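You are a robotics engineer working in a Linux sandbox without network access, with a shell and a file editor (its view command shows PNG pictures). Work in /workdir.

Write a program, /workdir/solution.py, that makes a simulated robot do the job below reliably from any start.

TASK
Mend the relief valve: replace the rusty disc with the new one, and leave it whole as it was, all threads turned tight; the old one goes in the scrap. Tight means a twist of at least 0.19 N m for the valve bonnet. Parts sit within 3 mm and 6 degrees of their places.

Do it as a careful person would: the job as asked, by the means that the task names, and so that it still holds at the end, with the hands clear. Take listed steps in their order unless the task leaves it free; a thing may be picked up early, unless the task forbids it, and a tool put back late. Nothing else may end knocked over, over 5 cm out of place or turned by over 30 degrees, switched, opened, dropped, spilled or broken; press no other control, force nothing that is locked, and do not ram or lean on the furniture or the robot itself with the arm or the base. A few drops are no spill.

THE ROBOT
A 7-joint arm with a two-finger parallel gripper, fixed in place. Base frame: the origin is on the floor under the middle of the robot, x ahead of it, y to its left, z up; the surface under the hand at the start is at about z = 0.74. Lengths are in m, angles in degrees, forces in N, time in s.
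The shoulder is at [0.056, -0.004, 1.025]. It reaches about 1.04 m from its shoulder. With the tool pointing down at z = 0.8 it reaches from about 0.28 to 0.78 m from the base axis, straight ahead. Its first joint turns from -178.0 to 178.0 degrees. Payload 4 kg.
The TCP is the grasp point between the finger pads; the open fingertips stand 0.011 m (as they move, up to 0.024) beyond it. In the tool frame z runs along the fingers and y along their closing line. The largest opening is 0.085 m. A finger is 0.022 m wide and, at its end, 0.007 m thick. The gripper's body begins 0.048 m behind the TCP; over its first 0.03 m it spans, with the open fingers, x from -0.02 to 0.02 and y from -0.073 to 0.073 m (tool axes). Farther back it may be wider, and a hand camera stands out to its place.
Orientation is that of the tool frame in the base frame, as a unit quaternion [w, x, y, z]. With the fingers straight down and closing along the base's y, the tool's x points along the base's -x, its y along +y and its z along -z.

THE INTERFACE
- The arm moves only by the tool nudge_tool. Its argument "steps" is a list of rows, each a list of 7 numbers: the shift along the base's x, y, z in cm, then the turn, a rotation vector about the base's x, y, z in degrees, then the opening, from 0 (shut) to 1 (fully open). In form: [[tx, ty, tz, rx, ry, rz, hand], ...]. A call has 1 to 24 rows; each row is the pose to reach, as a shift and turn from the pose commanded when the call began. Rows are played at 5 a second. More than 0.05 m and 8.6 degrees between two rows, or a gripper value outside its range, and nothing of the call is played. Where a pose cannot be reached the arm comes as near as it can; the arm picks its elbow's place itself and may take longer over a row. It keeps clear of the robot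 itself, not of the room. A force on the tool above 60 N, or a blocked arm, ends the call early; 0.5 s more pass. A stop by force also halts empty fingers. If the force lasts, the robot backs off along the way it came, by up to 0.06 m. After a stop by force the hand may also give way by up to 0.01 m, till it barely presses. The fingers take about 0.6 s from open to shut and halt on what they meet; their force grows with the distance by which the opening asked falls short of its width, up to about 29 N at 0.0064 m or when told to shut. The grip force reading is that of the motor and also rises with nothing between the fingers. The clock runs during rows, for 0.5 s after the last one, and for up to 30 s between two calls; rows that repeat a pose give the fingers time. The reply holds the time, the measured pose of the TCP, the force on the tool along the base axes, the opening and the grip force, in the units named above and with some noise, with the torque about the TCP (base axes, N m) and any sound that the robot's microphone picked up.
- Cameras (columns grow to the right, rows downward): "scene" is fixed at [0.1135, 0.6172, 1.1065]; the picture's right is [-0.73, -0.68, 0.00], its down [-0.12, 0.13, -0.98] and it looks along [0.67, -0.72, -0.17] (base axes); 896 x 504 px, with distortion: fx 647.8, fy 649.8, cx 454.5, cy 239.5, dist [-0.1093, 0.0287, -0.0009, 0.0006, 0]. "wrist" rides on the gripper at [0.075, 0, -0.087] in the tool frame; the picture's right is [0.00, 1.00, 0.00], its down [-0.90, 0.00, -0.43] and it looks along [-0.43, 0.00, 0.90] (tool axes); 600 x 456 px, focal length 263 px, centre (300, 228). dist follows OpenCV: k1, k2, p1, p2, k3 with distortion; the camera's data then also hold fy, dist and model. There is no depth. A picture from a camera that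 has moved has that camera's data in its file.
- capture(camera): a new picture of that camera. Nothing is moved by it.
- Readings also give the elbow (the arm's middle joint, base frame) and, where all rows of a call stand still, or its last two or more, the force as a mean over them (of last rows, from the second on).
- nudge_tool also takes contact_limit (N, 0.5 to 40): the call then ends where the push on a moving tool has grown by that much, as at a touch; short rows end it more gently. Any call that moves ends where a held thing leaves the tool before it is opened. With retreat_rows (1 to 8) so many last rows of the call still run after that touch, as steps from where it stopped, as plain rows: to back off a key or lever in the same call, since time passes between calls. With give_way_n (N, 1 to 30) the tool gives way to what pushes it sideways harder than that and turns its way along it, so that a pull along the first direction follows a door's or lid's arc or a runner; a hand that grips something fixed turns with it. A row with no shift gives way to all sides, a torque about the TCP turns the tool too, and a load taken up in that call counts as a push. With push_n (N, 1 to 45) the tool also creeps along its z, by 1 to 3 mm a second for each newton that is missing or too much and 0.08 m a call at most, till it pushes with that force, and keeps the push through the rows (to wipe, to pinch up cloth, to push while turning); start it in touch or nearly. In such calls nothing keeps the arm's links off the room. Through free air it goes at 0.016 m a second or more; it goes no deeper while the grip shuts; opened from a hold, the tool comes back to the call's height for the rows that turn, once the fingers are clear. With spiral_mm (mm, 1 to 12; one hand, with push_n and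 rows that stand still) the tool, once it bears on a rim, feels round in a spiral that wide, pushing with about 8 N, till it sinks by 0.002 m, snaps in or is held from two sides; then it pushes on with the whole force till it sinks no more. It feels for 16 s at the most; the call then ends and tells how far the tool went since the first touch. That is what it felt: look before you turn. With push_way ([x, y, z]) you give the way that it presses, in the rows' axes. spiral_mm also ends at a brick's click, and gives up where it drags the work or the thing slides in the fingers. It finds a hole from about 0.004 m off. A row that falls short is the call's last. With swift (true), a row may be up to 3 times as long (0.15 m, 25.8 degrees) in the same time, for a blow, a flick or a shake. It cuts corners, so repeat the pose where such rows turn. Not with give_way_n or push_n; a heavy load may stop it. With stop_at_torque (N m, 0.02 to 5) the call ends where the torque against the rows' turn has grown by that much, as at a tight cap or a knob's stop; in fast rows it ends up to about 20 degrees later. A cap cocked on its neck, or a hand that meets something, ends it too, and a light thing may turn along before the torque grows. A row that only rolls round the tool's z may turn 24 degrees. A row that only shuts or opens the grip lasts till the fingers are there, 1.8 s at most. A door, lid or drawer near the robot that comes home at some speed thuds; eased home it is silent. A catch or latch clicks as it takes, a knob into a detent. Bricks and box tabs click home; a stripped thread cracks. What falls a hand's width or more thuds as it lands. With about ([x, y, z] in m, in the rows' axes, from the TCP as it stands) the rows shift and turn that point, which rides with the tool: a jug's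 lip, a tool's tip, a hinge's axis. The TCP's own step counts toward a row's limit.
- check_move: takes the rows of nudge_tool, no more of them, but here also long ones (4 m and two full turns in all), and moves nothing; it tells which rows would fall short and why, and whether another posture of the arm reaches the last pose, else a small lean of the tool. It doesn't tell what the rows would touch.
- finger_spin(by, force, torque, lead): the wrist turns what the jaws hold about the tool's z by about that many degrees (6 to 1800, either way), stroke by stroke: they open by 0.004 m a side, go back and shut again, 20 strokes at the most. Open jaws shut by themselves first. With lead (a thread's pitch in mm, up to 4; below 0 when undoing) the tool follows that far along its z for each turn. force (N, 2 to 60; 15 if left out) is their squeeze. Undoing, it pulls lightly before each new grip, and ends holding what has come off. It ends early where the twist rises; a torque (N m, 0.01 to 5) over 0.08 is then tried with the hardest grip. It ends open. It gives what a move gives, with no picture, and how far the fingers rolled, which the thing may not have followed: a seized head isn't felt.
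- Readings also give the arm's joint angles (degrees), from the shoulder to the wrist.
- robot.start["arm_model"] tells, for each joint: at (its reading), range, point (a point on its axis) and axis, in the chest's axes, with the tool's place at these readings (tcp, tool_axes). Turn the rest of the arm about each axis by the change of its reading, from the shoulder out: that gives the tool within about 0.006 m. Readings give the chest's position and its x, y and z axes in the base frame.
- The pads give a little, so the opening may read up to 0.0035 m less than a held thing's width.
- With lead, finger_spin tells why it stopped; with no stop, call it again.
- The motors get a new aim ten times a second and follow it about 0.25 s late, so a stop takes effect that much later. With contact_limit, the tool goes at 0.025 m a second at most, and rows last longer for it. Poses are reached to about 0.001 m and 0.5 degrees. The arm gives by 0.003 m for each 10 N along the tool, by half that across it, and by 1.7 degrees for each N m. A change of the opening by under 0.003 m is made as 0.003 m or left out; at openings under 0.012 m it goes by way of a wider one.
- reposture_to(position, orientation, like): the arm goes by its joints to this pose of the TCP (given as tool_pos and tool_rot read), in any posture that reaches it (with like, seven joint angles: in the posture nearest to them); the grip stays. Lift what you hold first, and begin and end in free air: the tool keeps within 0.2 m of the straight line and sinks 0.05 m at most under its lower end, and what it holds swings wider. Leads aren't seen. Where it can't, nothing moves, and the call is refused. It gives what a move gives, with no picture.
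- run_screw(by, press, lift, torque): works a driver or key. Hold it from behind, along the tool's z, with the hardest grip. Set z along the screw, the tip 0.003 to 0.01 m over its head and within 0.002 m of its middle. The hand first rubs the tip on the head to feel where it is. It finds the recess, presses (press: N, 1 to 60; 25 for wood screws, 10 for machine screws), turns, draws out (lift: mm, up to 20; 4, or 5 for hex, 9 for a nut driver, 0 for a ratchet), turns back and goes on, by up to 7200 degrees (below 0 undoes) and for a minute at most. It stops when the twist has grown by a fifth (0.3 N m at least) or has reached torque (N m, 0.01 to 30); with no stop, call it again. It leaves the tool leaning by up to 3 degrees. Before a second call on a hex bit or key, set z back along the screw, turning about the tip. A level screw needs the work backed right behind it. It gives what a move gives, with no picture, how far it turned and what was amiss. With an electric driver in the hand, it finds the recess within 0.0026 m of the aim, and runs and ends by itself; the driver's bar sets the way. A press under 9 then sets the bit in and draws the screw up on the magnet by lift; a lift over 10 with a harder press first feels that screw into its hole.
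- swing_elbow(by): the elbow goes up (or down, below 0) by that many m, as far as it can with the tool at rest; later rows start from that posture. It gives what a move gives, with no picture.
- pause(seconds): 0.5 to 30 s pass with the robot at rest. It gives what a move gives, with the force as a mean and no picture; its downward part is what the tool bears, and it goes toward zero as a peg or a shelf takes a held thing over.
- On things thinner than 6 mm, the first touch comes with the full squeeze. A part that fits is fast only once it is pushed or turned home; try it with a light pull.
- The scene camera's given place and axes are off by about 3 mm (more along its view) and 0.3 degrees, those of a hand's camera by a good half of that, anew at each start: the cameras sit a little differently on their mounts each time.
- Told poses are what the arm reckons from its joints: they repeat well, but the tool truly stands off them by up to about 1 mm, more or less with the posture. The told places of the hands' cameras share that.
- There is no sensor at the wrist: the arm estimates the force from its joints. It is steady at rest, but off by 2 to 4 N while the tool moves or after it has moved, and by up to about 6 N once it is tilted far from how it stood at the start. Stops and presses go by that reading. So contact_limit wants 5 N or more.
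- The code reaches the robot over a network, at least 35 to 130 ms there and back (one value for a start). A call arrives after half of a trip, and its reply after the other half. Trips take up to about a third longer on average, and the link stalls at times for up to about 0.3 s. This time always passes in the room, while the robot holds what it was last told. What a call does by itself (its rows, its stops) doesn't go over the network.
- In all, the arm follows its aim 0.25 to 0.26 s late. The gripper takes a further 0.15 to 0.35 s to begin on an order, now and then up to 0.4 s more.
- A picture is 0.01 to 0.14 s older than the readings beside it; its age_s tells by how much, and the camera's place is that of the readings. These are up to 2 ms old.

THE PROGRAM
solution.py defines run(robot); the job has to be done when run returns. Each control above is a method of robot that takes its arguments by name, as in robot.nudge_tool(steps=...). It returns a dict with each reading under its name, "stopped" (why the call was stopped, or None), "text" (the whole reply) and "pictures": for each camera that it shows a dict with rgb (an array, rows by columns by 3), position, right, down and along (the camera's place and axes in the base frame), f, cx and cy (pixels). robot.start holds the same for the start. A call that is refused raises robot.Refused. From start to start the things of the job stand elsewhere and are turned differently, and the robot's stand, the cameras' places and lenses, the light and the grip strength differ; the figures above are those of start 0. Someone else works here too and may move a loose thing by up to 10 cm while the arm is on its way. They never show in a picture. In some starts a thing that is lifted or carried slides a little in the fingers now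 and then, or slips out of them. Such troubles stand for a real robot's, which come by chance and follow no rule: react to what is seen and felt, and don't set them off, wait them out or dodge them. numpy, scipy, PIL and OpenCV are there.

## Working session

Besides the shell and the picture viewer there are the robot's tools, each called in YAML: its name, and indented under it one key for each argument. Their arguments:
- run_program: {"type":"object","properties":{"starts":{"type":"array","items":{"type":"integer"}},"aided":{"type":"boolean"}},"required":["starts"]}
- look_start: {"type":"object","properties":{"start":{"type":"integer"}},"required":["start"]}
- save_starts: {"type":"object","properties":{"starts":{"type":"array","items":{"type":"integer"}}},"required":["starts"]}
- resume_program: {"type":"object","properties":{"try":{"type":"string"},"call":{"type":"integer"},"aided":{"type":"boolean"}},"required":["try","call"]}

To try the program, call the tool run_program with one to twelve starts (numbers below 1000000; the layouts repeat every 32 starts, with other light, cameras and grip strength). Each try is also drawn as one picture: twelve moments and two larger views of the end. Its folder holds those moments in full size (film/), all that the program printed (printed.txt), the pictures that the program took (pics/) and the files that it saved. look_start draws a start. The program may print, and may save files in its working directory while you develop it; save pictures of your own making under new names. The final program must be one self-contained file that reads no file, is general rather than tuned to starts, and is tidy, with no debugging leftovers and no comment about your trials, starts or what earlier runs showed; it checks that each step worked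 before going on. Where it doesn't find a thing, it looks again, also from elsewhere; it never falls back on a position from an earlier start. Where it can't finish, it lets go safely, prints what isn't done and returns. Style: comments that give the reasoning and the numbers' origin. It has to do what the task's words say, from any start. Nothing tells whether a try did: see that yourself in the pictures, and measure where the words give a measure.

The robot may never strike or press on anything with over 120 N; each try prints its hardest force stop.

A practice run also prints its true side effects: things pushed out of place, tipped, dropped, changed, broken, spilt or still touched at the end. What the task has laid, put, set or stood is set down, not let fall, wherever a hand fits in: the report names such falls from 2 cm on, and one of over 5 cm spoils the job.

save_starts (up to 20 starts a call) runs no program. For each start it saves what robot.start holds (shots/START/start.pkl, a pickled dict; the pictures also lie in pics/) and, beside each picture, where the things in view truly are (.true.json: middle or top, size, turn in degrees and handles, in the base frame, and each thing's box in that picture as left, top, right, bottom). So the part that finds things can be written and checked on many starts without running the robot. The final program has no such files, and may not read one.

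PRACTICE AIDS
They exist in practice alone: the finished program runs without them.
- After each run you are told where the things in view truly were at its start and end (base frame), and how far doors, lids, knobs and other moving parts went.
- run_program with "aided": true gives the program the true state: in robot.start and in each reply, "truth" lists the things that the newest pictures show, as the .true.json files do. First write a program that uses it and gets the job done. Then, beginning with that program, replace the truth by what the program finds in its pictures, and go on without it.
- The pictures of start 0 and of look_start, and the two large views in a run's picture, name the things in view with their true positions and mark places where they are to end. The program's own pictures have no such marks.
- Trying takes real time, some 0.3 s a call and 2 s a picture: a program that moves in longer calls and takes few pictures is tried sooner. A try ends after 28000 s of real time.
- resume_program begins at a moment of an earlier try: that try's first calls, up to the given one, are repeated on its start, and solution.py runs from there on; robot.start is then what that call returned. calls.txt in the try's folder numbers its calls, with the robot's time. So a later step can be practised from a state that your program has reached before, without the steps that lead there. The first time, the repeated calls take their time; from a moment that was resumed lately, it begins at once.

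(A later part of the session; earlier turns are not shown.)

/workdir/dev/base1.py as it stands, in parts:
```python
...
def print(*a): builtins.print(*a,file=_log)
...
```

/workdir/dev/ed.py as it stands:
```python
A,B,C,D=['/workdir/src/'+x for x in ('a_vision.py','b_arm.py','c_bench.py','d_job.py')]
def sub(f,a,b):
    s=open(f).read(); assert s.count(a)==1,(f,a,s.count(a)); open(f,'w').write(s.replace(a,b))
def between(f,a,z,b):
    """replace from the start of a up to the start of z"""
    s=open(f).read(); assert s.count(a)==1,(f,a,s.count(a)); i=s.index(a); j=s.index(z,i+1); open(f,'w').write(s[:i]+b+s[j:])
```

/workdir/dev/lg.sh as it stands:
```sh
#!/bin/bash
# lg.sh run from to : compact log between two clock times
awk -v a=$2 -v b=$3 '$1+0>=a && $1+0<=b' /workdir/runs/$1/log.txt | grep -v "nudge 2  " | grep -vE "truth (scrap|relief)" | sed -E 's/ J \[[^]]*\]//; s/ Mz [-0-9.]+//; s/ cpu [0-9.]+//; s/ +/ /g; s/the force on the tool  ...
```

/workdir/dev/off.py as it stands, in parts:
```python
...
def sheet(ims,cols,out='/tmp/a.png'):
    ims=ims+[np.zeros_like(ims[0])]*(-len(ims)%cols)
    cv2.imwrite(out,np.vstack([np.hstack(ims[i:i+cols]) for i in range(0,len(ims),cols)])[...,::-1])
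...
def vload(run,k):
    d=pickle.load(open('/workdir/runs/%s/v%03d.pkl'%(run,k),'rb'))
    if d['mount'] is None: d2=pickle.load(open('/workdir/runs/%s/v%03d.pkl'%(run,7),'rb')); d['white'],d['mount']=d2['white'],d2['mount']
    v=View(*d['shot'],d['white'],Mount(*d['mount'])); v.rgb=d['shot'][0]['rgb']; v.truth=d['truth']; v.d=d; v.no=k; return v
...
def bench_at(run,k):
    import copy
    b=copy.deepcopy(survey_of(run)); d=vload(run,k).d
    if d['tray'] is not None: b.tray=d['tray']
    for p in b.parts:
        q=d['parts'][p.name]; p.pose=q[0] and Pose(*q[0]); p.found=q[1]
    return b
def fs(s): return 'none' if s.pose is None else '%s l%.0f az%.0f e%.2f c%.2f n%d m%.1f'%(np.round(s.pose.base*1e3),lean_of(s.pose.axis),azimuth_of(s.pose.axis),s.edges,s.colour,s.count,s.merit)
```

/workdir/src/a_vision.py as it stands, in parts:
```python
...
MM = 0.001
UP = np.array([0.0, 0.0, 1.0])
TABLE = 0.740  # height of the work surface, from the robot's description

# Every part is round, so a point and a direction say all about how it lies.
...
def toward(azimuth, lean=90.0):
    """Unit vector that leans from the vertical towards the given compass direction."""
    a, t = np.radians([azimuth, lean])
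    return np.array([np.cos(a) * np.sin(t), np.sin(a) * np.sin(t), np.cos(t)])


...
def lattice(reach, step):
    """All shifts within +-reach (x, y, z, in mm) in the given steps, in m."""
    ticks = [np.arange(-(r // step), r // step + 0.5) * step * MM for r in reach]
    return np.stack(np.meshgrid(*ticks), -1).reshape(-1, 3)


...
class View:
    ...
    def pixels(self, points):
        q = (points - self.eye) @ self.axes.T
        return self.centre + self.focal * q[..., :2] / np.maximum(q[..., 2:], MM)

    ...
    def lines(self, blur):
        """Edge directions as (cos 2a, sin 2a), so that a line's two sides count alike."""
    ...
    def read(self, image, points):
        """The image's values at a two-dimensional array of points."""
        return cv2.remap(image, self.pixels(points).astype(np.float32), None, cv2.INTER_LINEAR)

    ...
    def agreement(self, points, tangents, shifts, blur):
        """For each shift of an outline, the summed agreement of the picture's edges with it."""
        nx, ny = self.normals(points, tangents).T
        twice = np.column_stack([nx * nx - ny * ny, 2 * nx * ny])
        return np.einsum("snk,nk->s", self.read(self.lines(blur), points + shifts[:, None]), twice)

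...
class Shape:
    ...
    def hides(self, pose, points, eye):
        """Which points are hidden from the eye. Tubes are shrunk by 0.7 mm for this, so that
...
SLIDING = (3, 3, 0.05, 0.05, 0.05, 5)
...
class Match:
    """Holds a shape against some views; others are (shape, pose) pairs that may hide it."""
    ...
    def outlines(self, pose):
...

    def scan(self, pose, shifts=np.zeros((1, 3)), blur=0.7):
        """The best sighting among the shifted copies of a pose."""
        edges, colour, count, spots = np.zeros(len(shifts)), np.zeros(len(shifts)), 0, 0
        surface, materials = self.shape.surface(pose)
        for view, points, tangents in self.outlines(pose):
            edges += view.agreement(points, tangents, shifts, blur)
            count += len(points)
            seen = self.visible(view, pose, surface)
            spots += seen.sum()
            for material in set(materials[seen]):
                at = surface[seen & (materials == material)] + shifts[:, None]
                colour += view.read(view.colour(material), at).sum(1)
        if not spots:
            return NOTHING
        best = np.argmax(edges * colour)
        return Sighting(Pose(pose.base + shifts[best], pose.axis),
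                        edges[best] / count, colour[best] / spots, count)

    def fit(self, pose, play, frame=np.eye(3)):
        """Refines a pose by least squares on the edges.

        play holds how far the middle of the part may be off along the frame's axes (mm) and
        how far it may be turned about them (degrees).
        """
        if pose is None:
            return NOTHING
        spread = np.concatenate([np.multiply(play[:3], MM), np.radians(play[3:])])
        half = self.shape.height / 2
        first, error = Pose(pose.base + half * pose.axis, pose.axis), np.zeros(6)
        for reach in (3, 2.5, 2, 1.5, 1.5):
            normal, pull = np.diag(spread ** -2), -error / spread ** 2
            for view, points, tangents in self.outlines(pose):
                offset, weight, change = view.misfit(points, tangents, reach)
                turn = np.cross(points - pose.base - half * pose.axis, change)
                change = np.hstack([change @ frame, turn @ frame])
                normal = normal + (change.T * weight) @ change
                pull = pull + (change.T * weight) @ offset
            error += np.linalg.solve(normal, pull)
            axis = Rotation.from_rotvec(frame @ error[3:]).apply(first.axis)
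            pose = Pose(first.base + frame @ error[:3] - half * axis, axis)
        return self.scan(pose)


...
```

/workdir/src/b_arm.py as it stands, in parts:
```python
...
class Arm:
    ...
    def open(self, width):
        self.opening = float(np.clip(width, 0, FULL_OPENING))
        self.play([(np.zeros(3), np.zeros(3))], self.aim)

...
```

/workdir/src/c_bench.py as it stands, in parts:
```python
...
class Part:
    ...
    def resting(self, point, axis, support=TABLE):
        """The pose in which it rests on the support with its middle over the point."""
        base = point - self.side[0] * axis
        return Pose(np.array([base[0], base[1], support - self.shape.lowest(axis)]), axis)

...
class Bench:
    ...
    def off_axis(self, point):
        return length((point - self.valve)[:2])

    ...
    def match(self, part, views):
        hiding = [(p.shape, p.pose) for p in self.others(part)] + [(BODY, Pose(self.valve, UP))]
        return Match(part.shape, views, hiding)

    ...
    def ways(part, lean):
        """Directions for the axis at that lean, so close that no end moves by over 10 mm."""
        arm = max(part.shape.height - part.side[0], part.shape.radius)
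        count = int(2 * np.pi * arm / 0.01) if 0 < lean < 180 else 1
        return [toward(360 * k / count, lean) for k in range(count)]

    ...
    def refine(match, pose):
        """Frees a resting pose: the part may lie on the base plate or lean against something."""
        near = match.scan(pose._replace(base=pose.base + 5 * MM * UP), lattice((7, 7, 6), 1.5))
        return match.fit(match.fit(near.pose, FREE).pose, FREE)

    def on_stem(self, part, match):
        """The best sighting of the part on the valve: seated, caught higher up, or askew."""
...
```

run_program:
  starts: [17,22,23,24,25,26]
  aided: true

```text
start 17: the program ran to its end; ended at 752 s after 525 calls; force stops 0; side effects: none; picture: runs/016_start17/film.png
truly, at the start (base frame, m): new disc middle [0.786, 0.187, 0.792], turned 16.0 degrees; valve bonnet middle [0.68, 0.25, 0.858], turned -90.0 degrees; scrap top [0.69, -0.06, 0.744], turned -90.0 degrees; scrap tray middle [0.69, -0.06, 0.755], turned -90.0 degrees
truly, at the end (base frame, m): valve bonnet middle [0.68, 0.25, 0.858], turned -78.0 degrees; rusty disc middle [0.686, -0.064, 0.796], turned -118.0 degrees; scrap top [0.69, -0.06, 0.744], turned -90.0 degrees; relief valve leaflet middle [0.998, 0.365, 0.873], turned -92.0 degrees; scrap tray middle [0.69, -0.06, 0.755], turned -90.0 degrees
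The valve has its new disc and is tight; the rusty disc is in the scrap.
t=752 views=99 195 DROP spring; 572 DROP bonnet

start 22: the program ran to its end; ended at 1561 s after 1160 calls; force stops 0; side effects: none; picture: runs/016_start22/film.png
truly, at the start (base frame, m): new disc middle [0.703, 0.153, 0.792], turned 77.0 degrees; valve bonnet middle [0.68, 0.05, 0.858], turned -90.0 degrees; scrap top [0.69, -0.26, 0.744], turned -90.0 degrees
truly, at the end (base frame, m): 
Stopped: the spindle guide is not where it was. Not done: scrap the rusty disc; fit the new disc; fit the spindle guide; fit the lower spring plate; fit the spring; fit the upper spring plate; fit the bonnet; tighten the bonnet.
t=1561 views=254 257 SLIP 8; ; 284 spindle guide is not where it was; 315 spindle guide is not where it was; 351 spindle guide is not where it was; 389 spindle guide is not where it was; 425 spindle guide is not where it was; 457 spindle guide is not where it was; 492 spindle guide is not where it was; 522 spindle guide is not where it was; 556 spindle guide is not where it was; 588 spindle guide is not where it was; 623 spindle guide is not where it was; 656 spindle guide is not where it was; 691 spindle guide is not where it was; 726 spindle guide is not where it was; 757 spindle guide is not where it was; 789 spindle guide is not where it was; 823 spindle guide is not where it was; 860 fingers did not close on spindle guide; 895 spindle guide is not where it was; 926 spindle guide is not where it was; 963 spindle guide is not where it was; 997 spindle guide is not where it was; 1032 spindle guide is not where it was; 1068 spindle guide is not where it was; 1102 spindle guide is not where it was; 1134 spindle guide is not where it was; 1165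 spindle guide is not where it was

start 23: the program ran to its end; ended at 1211 s after 906 calls; force stops 0; side effects: none; picture: runs/016_start23/film.png
truly, at the start (base frame, m): new disc middle [0.593, 0.08, 0.792], turned 121.0 degrees; valve bonnet middle [0.73, 0.15, 0.858], turned -90.0 degrees; scrap top [0.74, -0.16, 0.744], turned -90.0 degrees
truly, at the end (base frame, m): valve bonnet middle [0.73, 0.15, 0.858], turned -88.0 degrees; rusty disc middle [0.74, -0.16, 0.796], turned -127.0 degrees; scrap top [0.74, -0.16, 0.744], turned -90.0 degrees; relief valve leaflet middle [1.026, 0.28, 0.873], turned -106.0 degrees; scrap tray middle [0.74, -0.16, 0.755], turned -90.0 degrees
The valve has its new disc and is tight; the rusty disc is in the scrap.
t=1211 views=169 133 DROP bonnet; 325 DROP rusty disc; 371 DROP rusty disc; 449 DROP new disc; 494 DROP new disc; 538 DROP new disc; 606 DROP new disc; 751 new disc is out of reach

start 24: the program ran to its end; ended at 903 s after 693 calls; force stops 0; side effects: none; picture: runs/016_start24/film.png
truly, at the start (base frame, m): new disc middle [0.723, 0.154, 0.792], turned -104.0 degrees; valve bonnet middle [0.68, 0.05, 0.858], turned -90.0 degrees; scrap top [0.69, -0.26, 0.744], turned -90.0 degrees
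truly, at the end (base frame, m): valve bonnet middle [0.68, 0.05, 0.858], turned -35.0 degrees; rusty disc middle [0.691, -0.26, 0.796], turned -117.0 degrees; scrap top [0.69, -0.26, 0.744], turned -90.0 degrees; relief valve leaflet middle [0.916, 0.183, 0.873], turned -81.0 degrees; scrap tray middle [0.69, -0.26, 0.755], turned -90.0 degrees
The valve has its new disc and is tight; the rusty disc is in the scrap.
t=903 views=135 329 DROP new disc; 378 spindle guide is not where it was; 420 DROP spindle guide; 563 DROP spring; 654 DROP bonnet; 696 DROP bonnet; 758 DROP bonnet

start 25: the program ran to its end; ended at 1471 s after 1261 calls; force stops 0; side effects: none; picture: runs/016_start25/film.png
truly, at the start (base frame, m): new disc middle [0.629, -0.087, 0.792], turned 163.0 degrees; valve bonnet middle [0.68, 0.05, 0.858], turned -90.0 degrees; scrap top [0.69, -0.26, 0.744], turned -90.0 degrees; scrap tray middle [0.69, -0.26, 0.755], turned -90.0 degrees
truly, at the end (base frame, m): new disc middle [0.629, -0.087, 0.792], turned 163.0 degrees; spindle guide middle [0.68, 0.05, 0.813], turned -90.0 degrees; spring plate middle [0.609, 0.238, 0.756], turned 23.0 degrees; valve spring middle [0.682, 0.205, 0.759], turned -80.0 degrees; spring plate middle [0.591, 0.161, 0.747], turned -76.0 degrees; valve bonnet middle [0.541, 0.04, 0.8], turned -84.0 degrees; rusty disc middle [0.68, 0.05, 0.835], turned -90.0 degrees; scrap top [0.69, -0.26, 0.744], turned -90.0 degrees; relief valve leaflet middle [0.987, -0.078, 0.873], turned -86.0 degrees; scrap tray middle [0.69, -0.26, 0.755], turned -90.0 degrees
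Stopped: the lower spring plate was not found. Not done: scrap the rusty disc; fit the new disc; fit the spindle guide; fit the lower spring plate; fit the spring; fit the upper spring plate; fit the bonnet; tighten the bonnet.
t=1470 views=261 215 SLIP 8; ; 1468 lower spring plate was not found

start 26: the program ran to its end; ended at 1450 s after 1170 calls; force stops 0; side effects: none; picture: runs/016_start26/film.png
truly, at the start (base frame, m): new disc middle [0.569, 0.037, 0.792], turned 67.0 degrees; valve bonnet middle [0.68, 0.2, 0.858], turned -90.0 degrees; scrap top [0.69, -0.11, 0.744], turned -90.0 degrees
truly, at the end (base frame, m): valve bonnet middle [0.68, 0.2, 0.858], turned 28.0 degrees; rusty disc middle [0.69, -0.11, 0.796], turned -123.0 degrees; scrap top [0.69, -0.11, 0.744], turned -90.0 degrees; relief valve leaflet middle [0.988, 0.163, 0.873], turned -90.0 degrees; scrap tray middle [0.69, -0.11, 0.755], turned -90.0 degrees
The valve has its new disc and is tight; the rusty disc is in the scrap.
t=1450 views=214 309 DROP rusty disc; 380 DROP rusty disc; 460 rusty disc has slid in fingers; 610 new disc does not go in; 652 DROP new disc; 719 part met nothing where it should bear; 722 DROP new disc; 770 DROP new disc; 824 DROP new disc; 879 DROP new disc; 1100 SLIP 11;; 1129 lower spring plate is not where it was; 1254 SLIP 1;
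```

```bash
cd /workdir; dev/lg.sh 016_start22 250 320 160 | grep -E "!!|cand|ident|fit|truth spindle|> pick|view"; echo; dev/lg.sh 016_start25 212 330 160 | grep -E "!!|cand|ident|fit|> pick" | head -24
```

```text
 254.7 view 36 [0.6792 0.0495 0.9374] w 0.0184
 254.7 fit [v36] S(P([0.6802 0.0493 0.8961] lean 0.2 az 95) e0.57 c1.00 n202 m5.2) moved [ 1. 0. -0.]
 257.0 !! Upset travel stopped in row 8: the held thing left the tool
 266.1 view 37 [ 0.5564 -0.1065 1.0008] w 0.0850
 269.0 view 38 [0.5668 0.0328 1.0007] w 0.0850
 269.0 candidate S(P([0.6844 0.0508 0.7991] lean 8.3 az -171) e0.42 c0.72 n208 m2.3)
 273.2 view 39 [0.6865 0.0006 0.9203] w 0.0850
 275.9 view 40 [0.6786 0.0999 0.9203] w 0.0850
 275.9 < identify spindle guide [v39, v40] P([0.6844 0.0508 0.7991] lean 8.3 az -171) = P([0.6843 0.0537 0.7993] lean 22.3 az -43)
 275.9 > pick spindle guide G(yaw -43 tilt 0 pinch [ 0. 0. 20.2] spare 22)
 284.2 view 41 [0.6905 0.0482 0.8746] w 0.0425
 284.2 fit [v41] S(P([0.6861 0.0488 0.7993] lean 22.3 az -40) e0.30 c0.66 n208 m1.0) moved [-0.7 -0.1 0. ]
 284.2 !! Upset approach the spindle guide is not where it was
 294.3 view 42 [ 0.6235 -0.0245 1.0009] w 0.0853
 297.2 view 43 [0.6124 0.1154 1.0012] w 0.0853
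 297.2 candidate S(P([0.6779 0.0509 0.7986] lean 7.0 az -134) e0.45 c0.76 n222 m2.8)
 301.5 view 44 [ 0.6803 -0.0004 0.9197] w 0.0853
 304.1 view 45 [0.6726 0.0992 0.92 ] w 0.0853
 304.1 < identify spindle guide [v44, v45] P([0.6779 0.0509 0.7986] lean 7.0 az -134) = P([0.6853 0.0544 0.8003] lean 23.8 az -88)
 304.1 > pick spindle guide G(yaw 92 tilt 0 pinch [ 0. 0. 20.2] spare 22)
 314.9 view 46 [0.6859 0.0457 0.8751] w 0.0418
 314.9 fit [v46] S(P([0.6839 0.0578 0.8003] lean 23.8 az -87) e0.30 c0.68 n198 m1.0) moved [-0.2 -0.2 0. ]
 314.9 !! Upset approach the spindle guide is not where it was

 212.8 fit [v30] S(P([0.6802 0.0498 0.8966] lean 0.1 az -79) e0.51 c1.00 n197 m4.4) moved [ 0.2 0. -0. ]
 215.2 !! Upset travel stopped in row 8: the held thing left the tool
 226.0 candidate S(P([0.6313 0.2038 0.754 ] lean 180.0 az 0) e0.65 c1.00 n130 m5.1)
 233.6 fit [v33, v34] S(P([0.6313 0.2025 0.754 ] lean 180.0 az 22) e0.59 c1.00 n185 m5.3) moved [-0.1 -0.1 -0. ]
 233.6 < identify lower spring plate [v33, v34] P([0.6313 0.2038 0.754 ] lean 180.0 az 0) = P([0.6313 0.2025 0.754 ] lean 180.0 az 22)
 242.9 candidate S(P([0.6813 0.2038 0.74 ] lean 0.0 az 0) e0.67 c0.92 n146 m5.3)
 251.5 fit [v37, v38] S(P([0.6817 0.2048 0.74 ] lean 0.0 az -145) e0.72 c1.00 n229 m7.8) moved [-0.1 -0.1 0. ]
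 251.5 < identify spring [v37, v38] P([0.6813 0.2038 0.74 ] lean 0.0 az 0) = P([0.6817 0.2048 0.74 ] lean 0.0 az -145)
 251.5 > pick lower spring plate G(yaw 30 tilt 42 pinch [-4.5 0. 19.4] spare 22)
 260.9 fit [v39] S(P([0.6314 0.2027 0.754 ] lean 180.0 az -121) e0.75 c1.00 n130 m6.3) moved [ 0.1 0.1 -0. ]
 264.8 fit [v40] S(P([0.6315 0.2026 0.754 ] lean 180.0 az -146) e0.73 c1.00 n152 m6.5) moved [ 0.1 -0.1 -0. ]
 268.8 fit [v41] S(P([0.6315 0.2022 0.754 ] lean 179.9 az -65) e0.71 c1.00 n153 m6.3) moved [-0.2 -0.1 -0. ]
 272.4 fit [v42] S(P([0.6313 0.2023 0.7898] lean 179.8 az -71) e0.70 c1.00 n153 m6.2) moved [ 0. 0. -0.]
 280.5 fit [v43] S(P([0.6074 0.2457 0.7958] lean 90.1 az -65) e0.43 c0.90 n147 m2.5) moved [-0.3 0. -0. ]
 299.2 candidate S(P([0.6113 0.2363 0.754 ] lean 180.0 az 0) e0.21 c1.00 n119 m0.1)
 308.6 < identify lower spring plate [v46, v47] P([0.6113 0.2363 0.754 ] lean 180.0 az 0) = None
 308.6 candidate S(P([0.5354 0.0809 0.7558] lean 90.0 az -80) e0.12 c0.56 n92 m-0.4)
 318.9 < identify lower spring plate [v48, v49] P([0.5354 0.0809 0.7558] lean 90.0 az -80) = None
 318.9 candidate S(P([0.2329 0.3016 0.7558] lean 90.0 az 80) e0.16 c1.00 n37 m-0.2)
 329.7 < identify lower spring plate [v50, v51] P([0.2329 0.3016 0.7558] lean 90.0 az 80) = None
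 329.7 candidate S(P([ 0.7288 -0.1187 0.754 ] lean 180.0 az 0) e0.46 c1.00 n40 m1.6)
```

```bash
cd /workdir; cat >> dev/off.py <<'E'
def crop(v,c,half=60,S=3,label=None,items=()):
    u=v.pixels(np.array(c)[None])[0]; o=np.round(u).astype(int)-half
    im=cv2.warpAffine(v.rgb,np.array([[S,0,-o[0]*S],[0,S,-o[1]*S]],float),(int(2*half*S),int(2*half*S)),flags=cv2.INTER_CUBIC)
    for m,po in items:
        for _,P,_ in Match(m.shape,[v],m.others).outlines(po):
            for q in v.pixels(P): cv2.circle(im,tuple(np.round((q-o)*S).astype(int).tolist()),1,(255,0,0),-1)
    cv2.putText(im,label or str(v.no),(3,14),0,0.45,(0,255,255),1); return im
E
cat > /tmp/t3.py <<'E'
exec(open('/workdir/dev/off.py').read())
ims=[]
for run,ks,c,h in (('016_start22',(37,39,40,41),(0.68,0.05,0.81),80),('016_start25',(44,45,46,47),(0.609,0.238,0.756),40)):
    for k in ks: ims.append(crop(vload(run,k),c,half=h,S=160/h))
sheet(ims,4)
print([t for k in range(37,60) for t in vload('016_start22',k).truth if 'guide' in t['name']][:1])
E
python3 /tmp/t3.py
```

```text
[{'name': 'spindle guide', 'centre': [0.641, -0.175, 0.762], 'size': [0.043, 0.043, 0.026], 'yaw': -20.0, 'tilt': 65, 'foot_top_z': [0.729, 0.796]}]
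```

View /tmp/a.png

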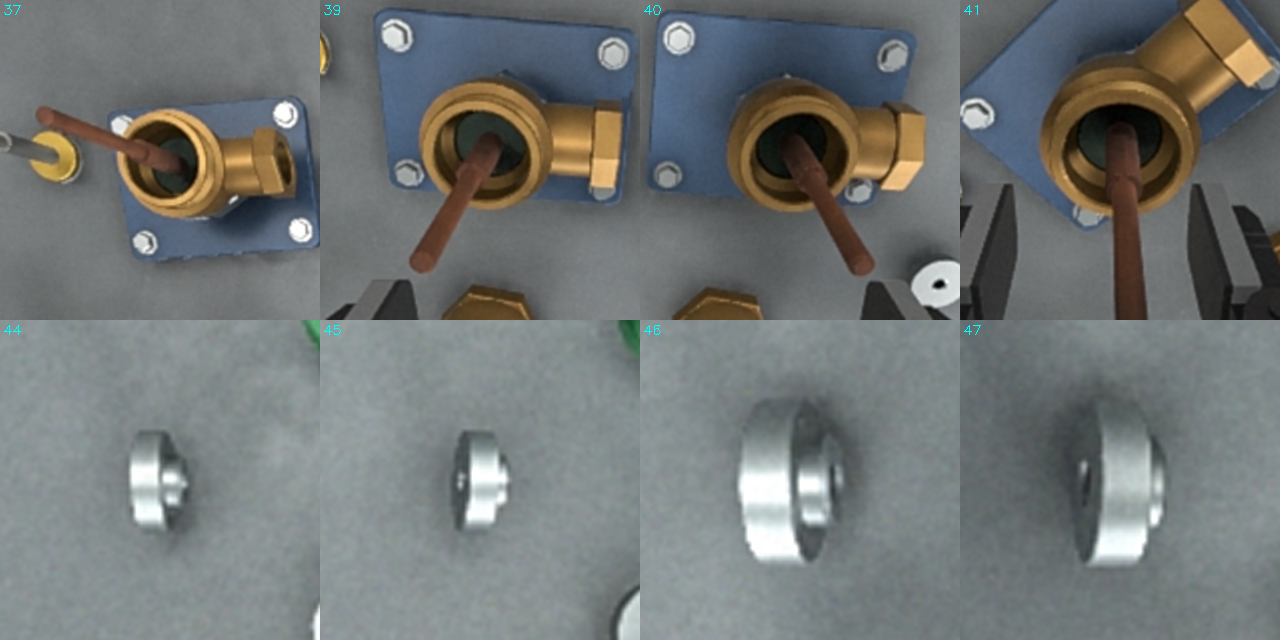

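```bash
cd /workdir; cat > /tmp/t5.py <<'E'
exec(open('/workdir/dev/off.py').read())
ims=[]
run='016_start25'; c=(0.609,0.238,0.756)
vs=[vload(run,k) for k in (46,47)]; b=bench_at(run,46); p=b.stack[1]; m=b.match(p,vs)
t=max((m.fit(m.scan(p.resting(np.array(c),toward(a,90)),lattice((4,4,0),1)).pose,SLIDING) for a in range(0,360,10)),key=lambda s:s.merit); print(' true',fs(t), fs(b.refine(m,t.pose)))
rough = [m.scan(p.resting(np.array([0.6113,0.2363,0.75]), axis, TABLE + 4 * MM), lattice((14, 14, 4), 2), 1.5) for lean in p.rests for axis in b.ways(p, lean)]
for s in sorted(rough,key=lambda s:-s.merit)[:6]: print(fs(s),'->',fs(b.refine(m,s.pose)))
for v in vs:
    ims.append(crop(v,c,half=30,S=7,items=[(m,t.pose)]))
    L=v.lines(0.7); rgb=v.rgb; mag=np.linalg.norm(L,axis=2); ang=np.arctan2(L[...,1],L[...,0])
    v.rgb=cv2.cvtColor(np.dstack([(np.degrees(ang)%360/2),np.full(mag.shape,200),np.clip(mag*255,0,255)]).astype(np.uint8),cv2.COLOR_HSV2RGB)
    ims.append(crop(v,c,half=30,S=7,items=[(m,t.pose)])); v.rgb=rgb; print(v.faint)
sheet(ims,4)
E
python3 /tmp/t5.py
```

```text
 true [606. 245. 756.] l90 az-66 e0.34 c1.00 n178 m1.9 [606. 245. 755.] l90 az-67 e0.34 c1.00 n178 m1.9
[609. 240. 748.] l0 az0 e0.25 c1.00 n277 m0.9 -> [610. 240. 748.] l5 az125 e0.19 c1.00 n279 m-0.1
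[611. 240. 762.] l180 az0 e0.24 c1.00 n186 m0.5 -> [613. 240. 769.] l179 az-62 e0.19 c1.00 n198 m-0.1
[610. 236. 756.] l90 az120 e0.23 c1.00 n180 m0.4 -> [611. 234. 755.] l93 az119 e0.25 c1.00 n174 m0.6
[608. 238. 756.] l90 az-80 e0.20 c1.00 n177 m0.0 -> [609. 239. 755.] l94 az-76 e0.22 c1.00 n174 m0.2
[618. 244. 762.] l90 az-160 e0.15 c1.00 n172 m-0.7 -> [619. 244. 762.] l89 az-160 e0.09 c1.00 n173 m-1.5
[609. 242. 756.] l90 az-40 e0.12 c1.00 n197 m-1.1 -> [609. 242. 754.] l88 az-42 e0.11 c1.00 n199 m-1.3
0.02547380243614316
0.024842583427205682
```

View /tmp/a.png

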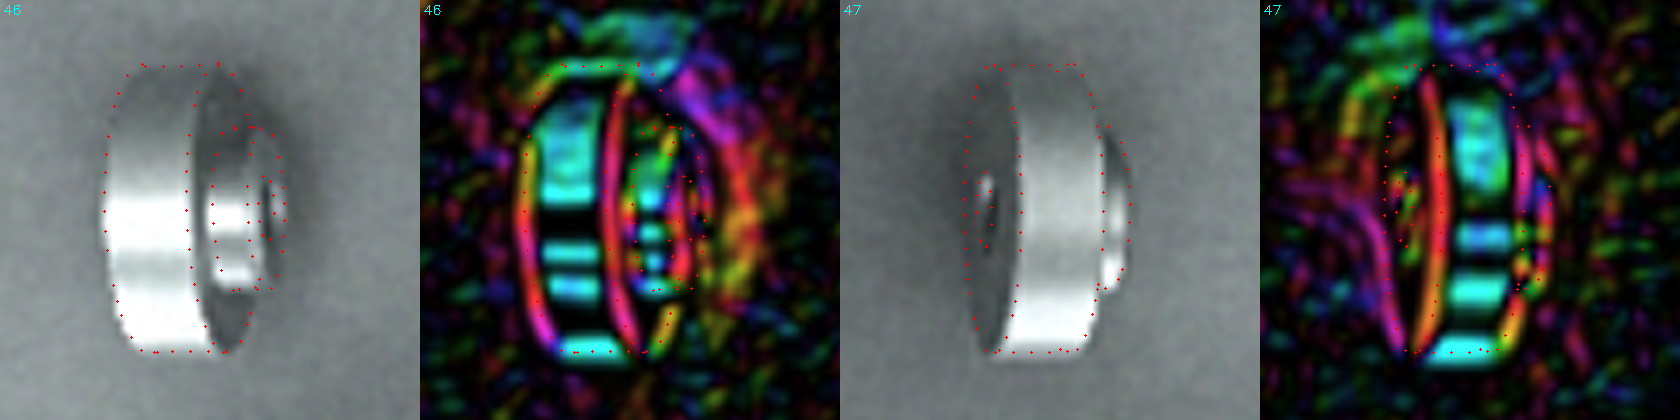

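```bash
cd /workdir; python3 - <<'E'
exec(open('/workdir/dev/ed.py').read())
sub(A,'''    def fit(self, pose, play, frame=np.eye(3)):''','''    def shows_through(self, pose):
        """The mean agreement of those edges of the other things that the shape would hide."""
        total, count = 0.0, 20  # a few points prove nothing
        for shape, where in self.others:
            rest = [other for other in self.others if other[1] is not where]
            for view, points, tangents in Match(shape, self.views, rest).outlines(where):
                hidden = self.shape.hides(pose, points, view.eye)
                if hidden.any():
                    total += view.agreement(points[hidden], tangents[hidden], STILL, 0.7)[0]
                    count += hidden.sum()
        return total / count

    def fit(self, pose, play, frame=np.eye(3)):''')
sub(A,'shifts=np.zeros((1, 3))','shifts=STILL')
sub(A,'''UP = np.array([0.0, 0.0, 1.0])
''','''UP = np.array([0.0, 0.0, 1.0])
STILL = np.zeros((1, 3))  # a list of shifts that holds only the zero shift
''')
E
cat > /tmp/t11.py <<'E'
exec(open('/workdir/dev/off.py').read())
for run in sorted(x[5:] for x in glob.glob('runs/01[456]_*')):
    txt=open('runs/%s/log.txt'%run).read(); n=0
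    for m in re.finditer(r'< identify (.*?) \[v(\d+), v(\d+)\] P\(\[([^\]]*)\]',txt):
        name,k1,k2=m.group(1),int(m.group(2)),int(m.group(3)); g=np.array(list(map(float,m.group(4).split())))
        if k1<10: continue
        b=bench_at(run,k1)
        if b.off_axis(g)>0.03: continue
        n+=1
        if n>3: break
        vs=[vload(run,k) for k in (k1,k2)]; p=[p for p in b.parts if p.name==name][0]; M=b.match(p,vs); s=b.on_stem(p,M)
        tn={'spring':'valve spring','upper spring plate':'spring plate','lower spring plate':'spring plate','bonnet':'valve bonnet'}.get(name,name)
        T=[(t['centre'],t['tilt']) for t in vs[1].truth+vs[0].truth if t['name']==tn and b.off_axis(np.array(t['centre']))<0.03]
        print(run,name,k1,fs(s),'through %.2f'%(M.shows_through(s.pose) if s.pose else -1),T[:1])
for run in ('014_start15','014_start12'):
    txt=open('runs/%s/log.txt'%run).read()
    for m in re.finditer(r'> sits_at (.*?) 0\.\d+\n(?:.*\n)*?.*view (\d+)',txt):
        name,k=m.group(1),int(m.group(2)); b=bench_at(run,k); p=[p for p in b.parts if p.name==name][0]; M=b.match(p,[vload(run,k)]); s=b.on_stem(p,M)
        print(run,'TRUE',name,k,fs(s),'through %.2f'%(M.shows_through(s.pose) if s.pose else -1))
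E
python3 /tmp/t11.py
```

```text
014_start13 bonnet 14 [681. 101. 803.] l1 az-153 e0.49 c0.87 n487 m5.6 through 0.03 [([0.68, 0.1, 0.862], 0)]
014_start13 spring 42 [682. 100. 832.] l2 az-165 e0.37 c0.39 n216 m1.0 through -0.02 [([0.68, 0.1, 0.856], 0)]
014_start13 spring 66 [682.  99. 832.] l2 az159 e0.37 c0.39 n214 m1.0 through -0.03 [([0.68, 0.1, 0.856], 0)]
015_start17 bonnet 15 [680. 249. 802.] l9 az62 e0.31 c0.64 n512 m1.6 through 0.62 []
015_start17 bonnet 26 [681. 250. 803.] l8 az62 e0.29 c0.64 n513 m1.3 through 0.62 []
015_start17 bonnet 42 [680. 249. 802.] l8 az57 e0.29 c0.64 n510 m1.3 through 0.57 []
015_start20 spindle guide 42 [680.  50. 800.] l1 az-159 e0.57 c1.00 n320 m6.6 through 0.14 []
015_start21 spindle guide 38 [679.  51. 800.] l1 az-34 e0.58 c1.00 n307 m6.7 through 0.16 []
015_start22 lower spring plate 32 [679.  50. 827.] l2 az21 e0.58 c0.80 n253 m4.8 through 0.06 []
015_start22 lower spring plate 39 [680.  50. 828.] l2 az23 e0.59 c0.82 n254 m5.2 through 0.06 []
015_start22 upper spring plate 162 [675.  47. 873.] l21 az30 e0.26 c0.47 n178 m0.4 through 0.41 [([0.68, 0.05, 0.835], 0)]
016_start17 spring 26 [680. 249. 837.] l1 az-103 e0.71 c0.93 n216 m7.0 through -0.14 []
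016_start22 spindle guide 39 [684.  54. 799.] l22 az-43 e0.37 c0.68 n339 m2.1 through 0.57 []
016_start22 spindle guide 44 [685.  54. 800.] l24 az-88 e0.37 c0.66 n322 m2.0 through 0.57 []
016_start22 spindle guide 49 [686.  54. 799.] l18 az-91 e0.38 c0.66 n334 m2.2 through 0.59 []
016_start24 new disc 54 [679.  50. 783.] l0 az35 e0.57 c0.85 n247 m5.0 through -0.07 []
016_start24 spring 92 [678.  50. 836.] l0 az-128 e0.70 c0.95 n213 m7.0 through -0.14 []
016_start24 bonnet 126 [679.  50. 803.] l0 az-85 e0.61 c0.88 n526 m8.2 through 0.09 [([0.68, 0.05, 0.862], 0)]
014_start15 TRUE new disc 52 [678. 200. 781.] l0 az-158 e0.68 c0.86 n182 m5.6 through -0.11
014_start15 TRUE spindle guide 58 [679. 200. 800.] l1 az-55 e0.58 c1.00 n233 m5.9 through 0.03
014_start15 TRUE lower spring plate 64 [679. 200. 827.] l2 az-8 e0.65 c0.90 n202 m5.7 through 0.09
014_start15 TRUE spring 70 [679. 200. 837.] l0 az176 e0.62 c0.85 n177 m4.8 through 0.01
014_start15 TRUE upper spring plate 76 [678. 200. 869.] l3 az-40 e0.63 c1.00 n140 m5.1 through 0.06
014_start15 TRUE bonnet 82 [679. 200. 803.] l0 az165 e0.63 c0.85 n407 m7.4 through 0.04
014_start15 TRUE bonnet 85 [679. 200. 798.] l0 az142 e0.62 c0.84 n406 m7.2 through 0.07
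014_start12 TRUE new disc 52 [679. 150. 784.] l0 az16 e0.61 c0.85 n204 m4.9 through -0.07
014_start12 TRUE spindle guide 58 [680. 150. 800.] l0 az33 e0.58 c1.00 n234 m5.8 through 0.02
014_start12 TRUE lower spring plate 71 [679. 150. 827.] l1 az5 e0.61 c0.88 n200 m5.1 through 0.04
014_start12 TRUE spring 77 [680. 150. 837.] l0 az168 e0.57 c0.84 n185 m4.2 through -0.01
014_start12 TRUE upper spring plate 83 [679. 150. 869.] l2 az-30 e0.64 c1.00 n144 m5.3 through 0.05
014_start12 TRUE bonnet 89 [681. 150. 803.] l1 az180 e0.60 c0.87 n415 m7.1 through 0.05
014_start12 TRUE bonnet 92 [680. 150. 799.] l0 az-171 e0.61 c0.84 n407 m6.9 through 0.06
```

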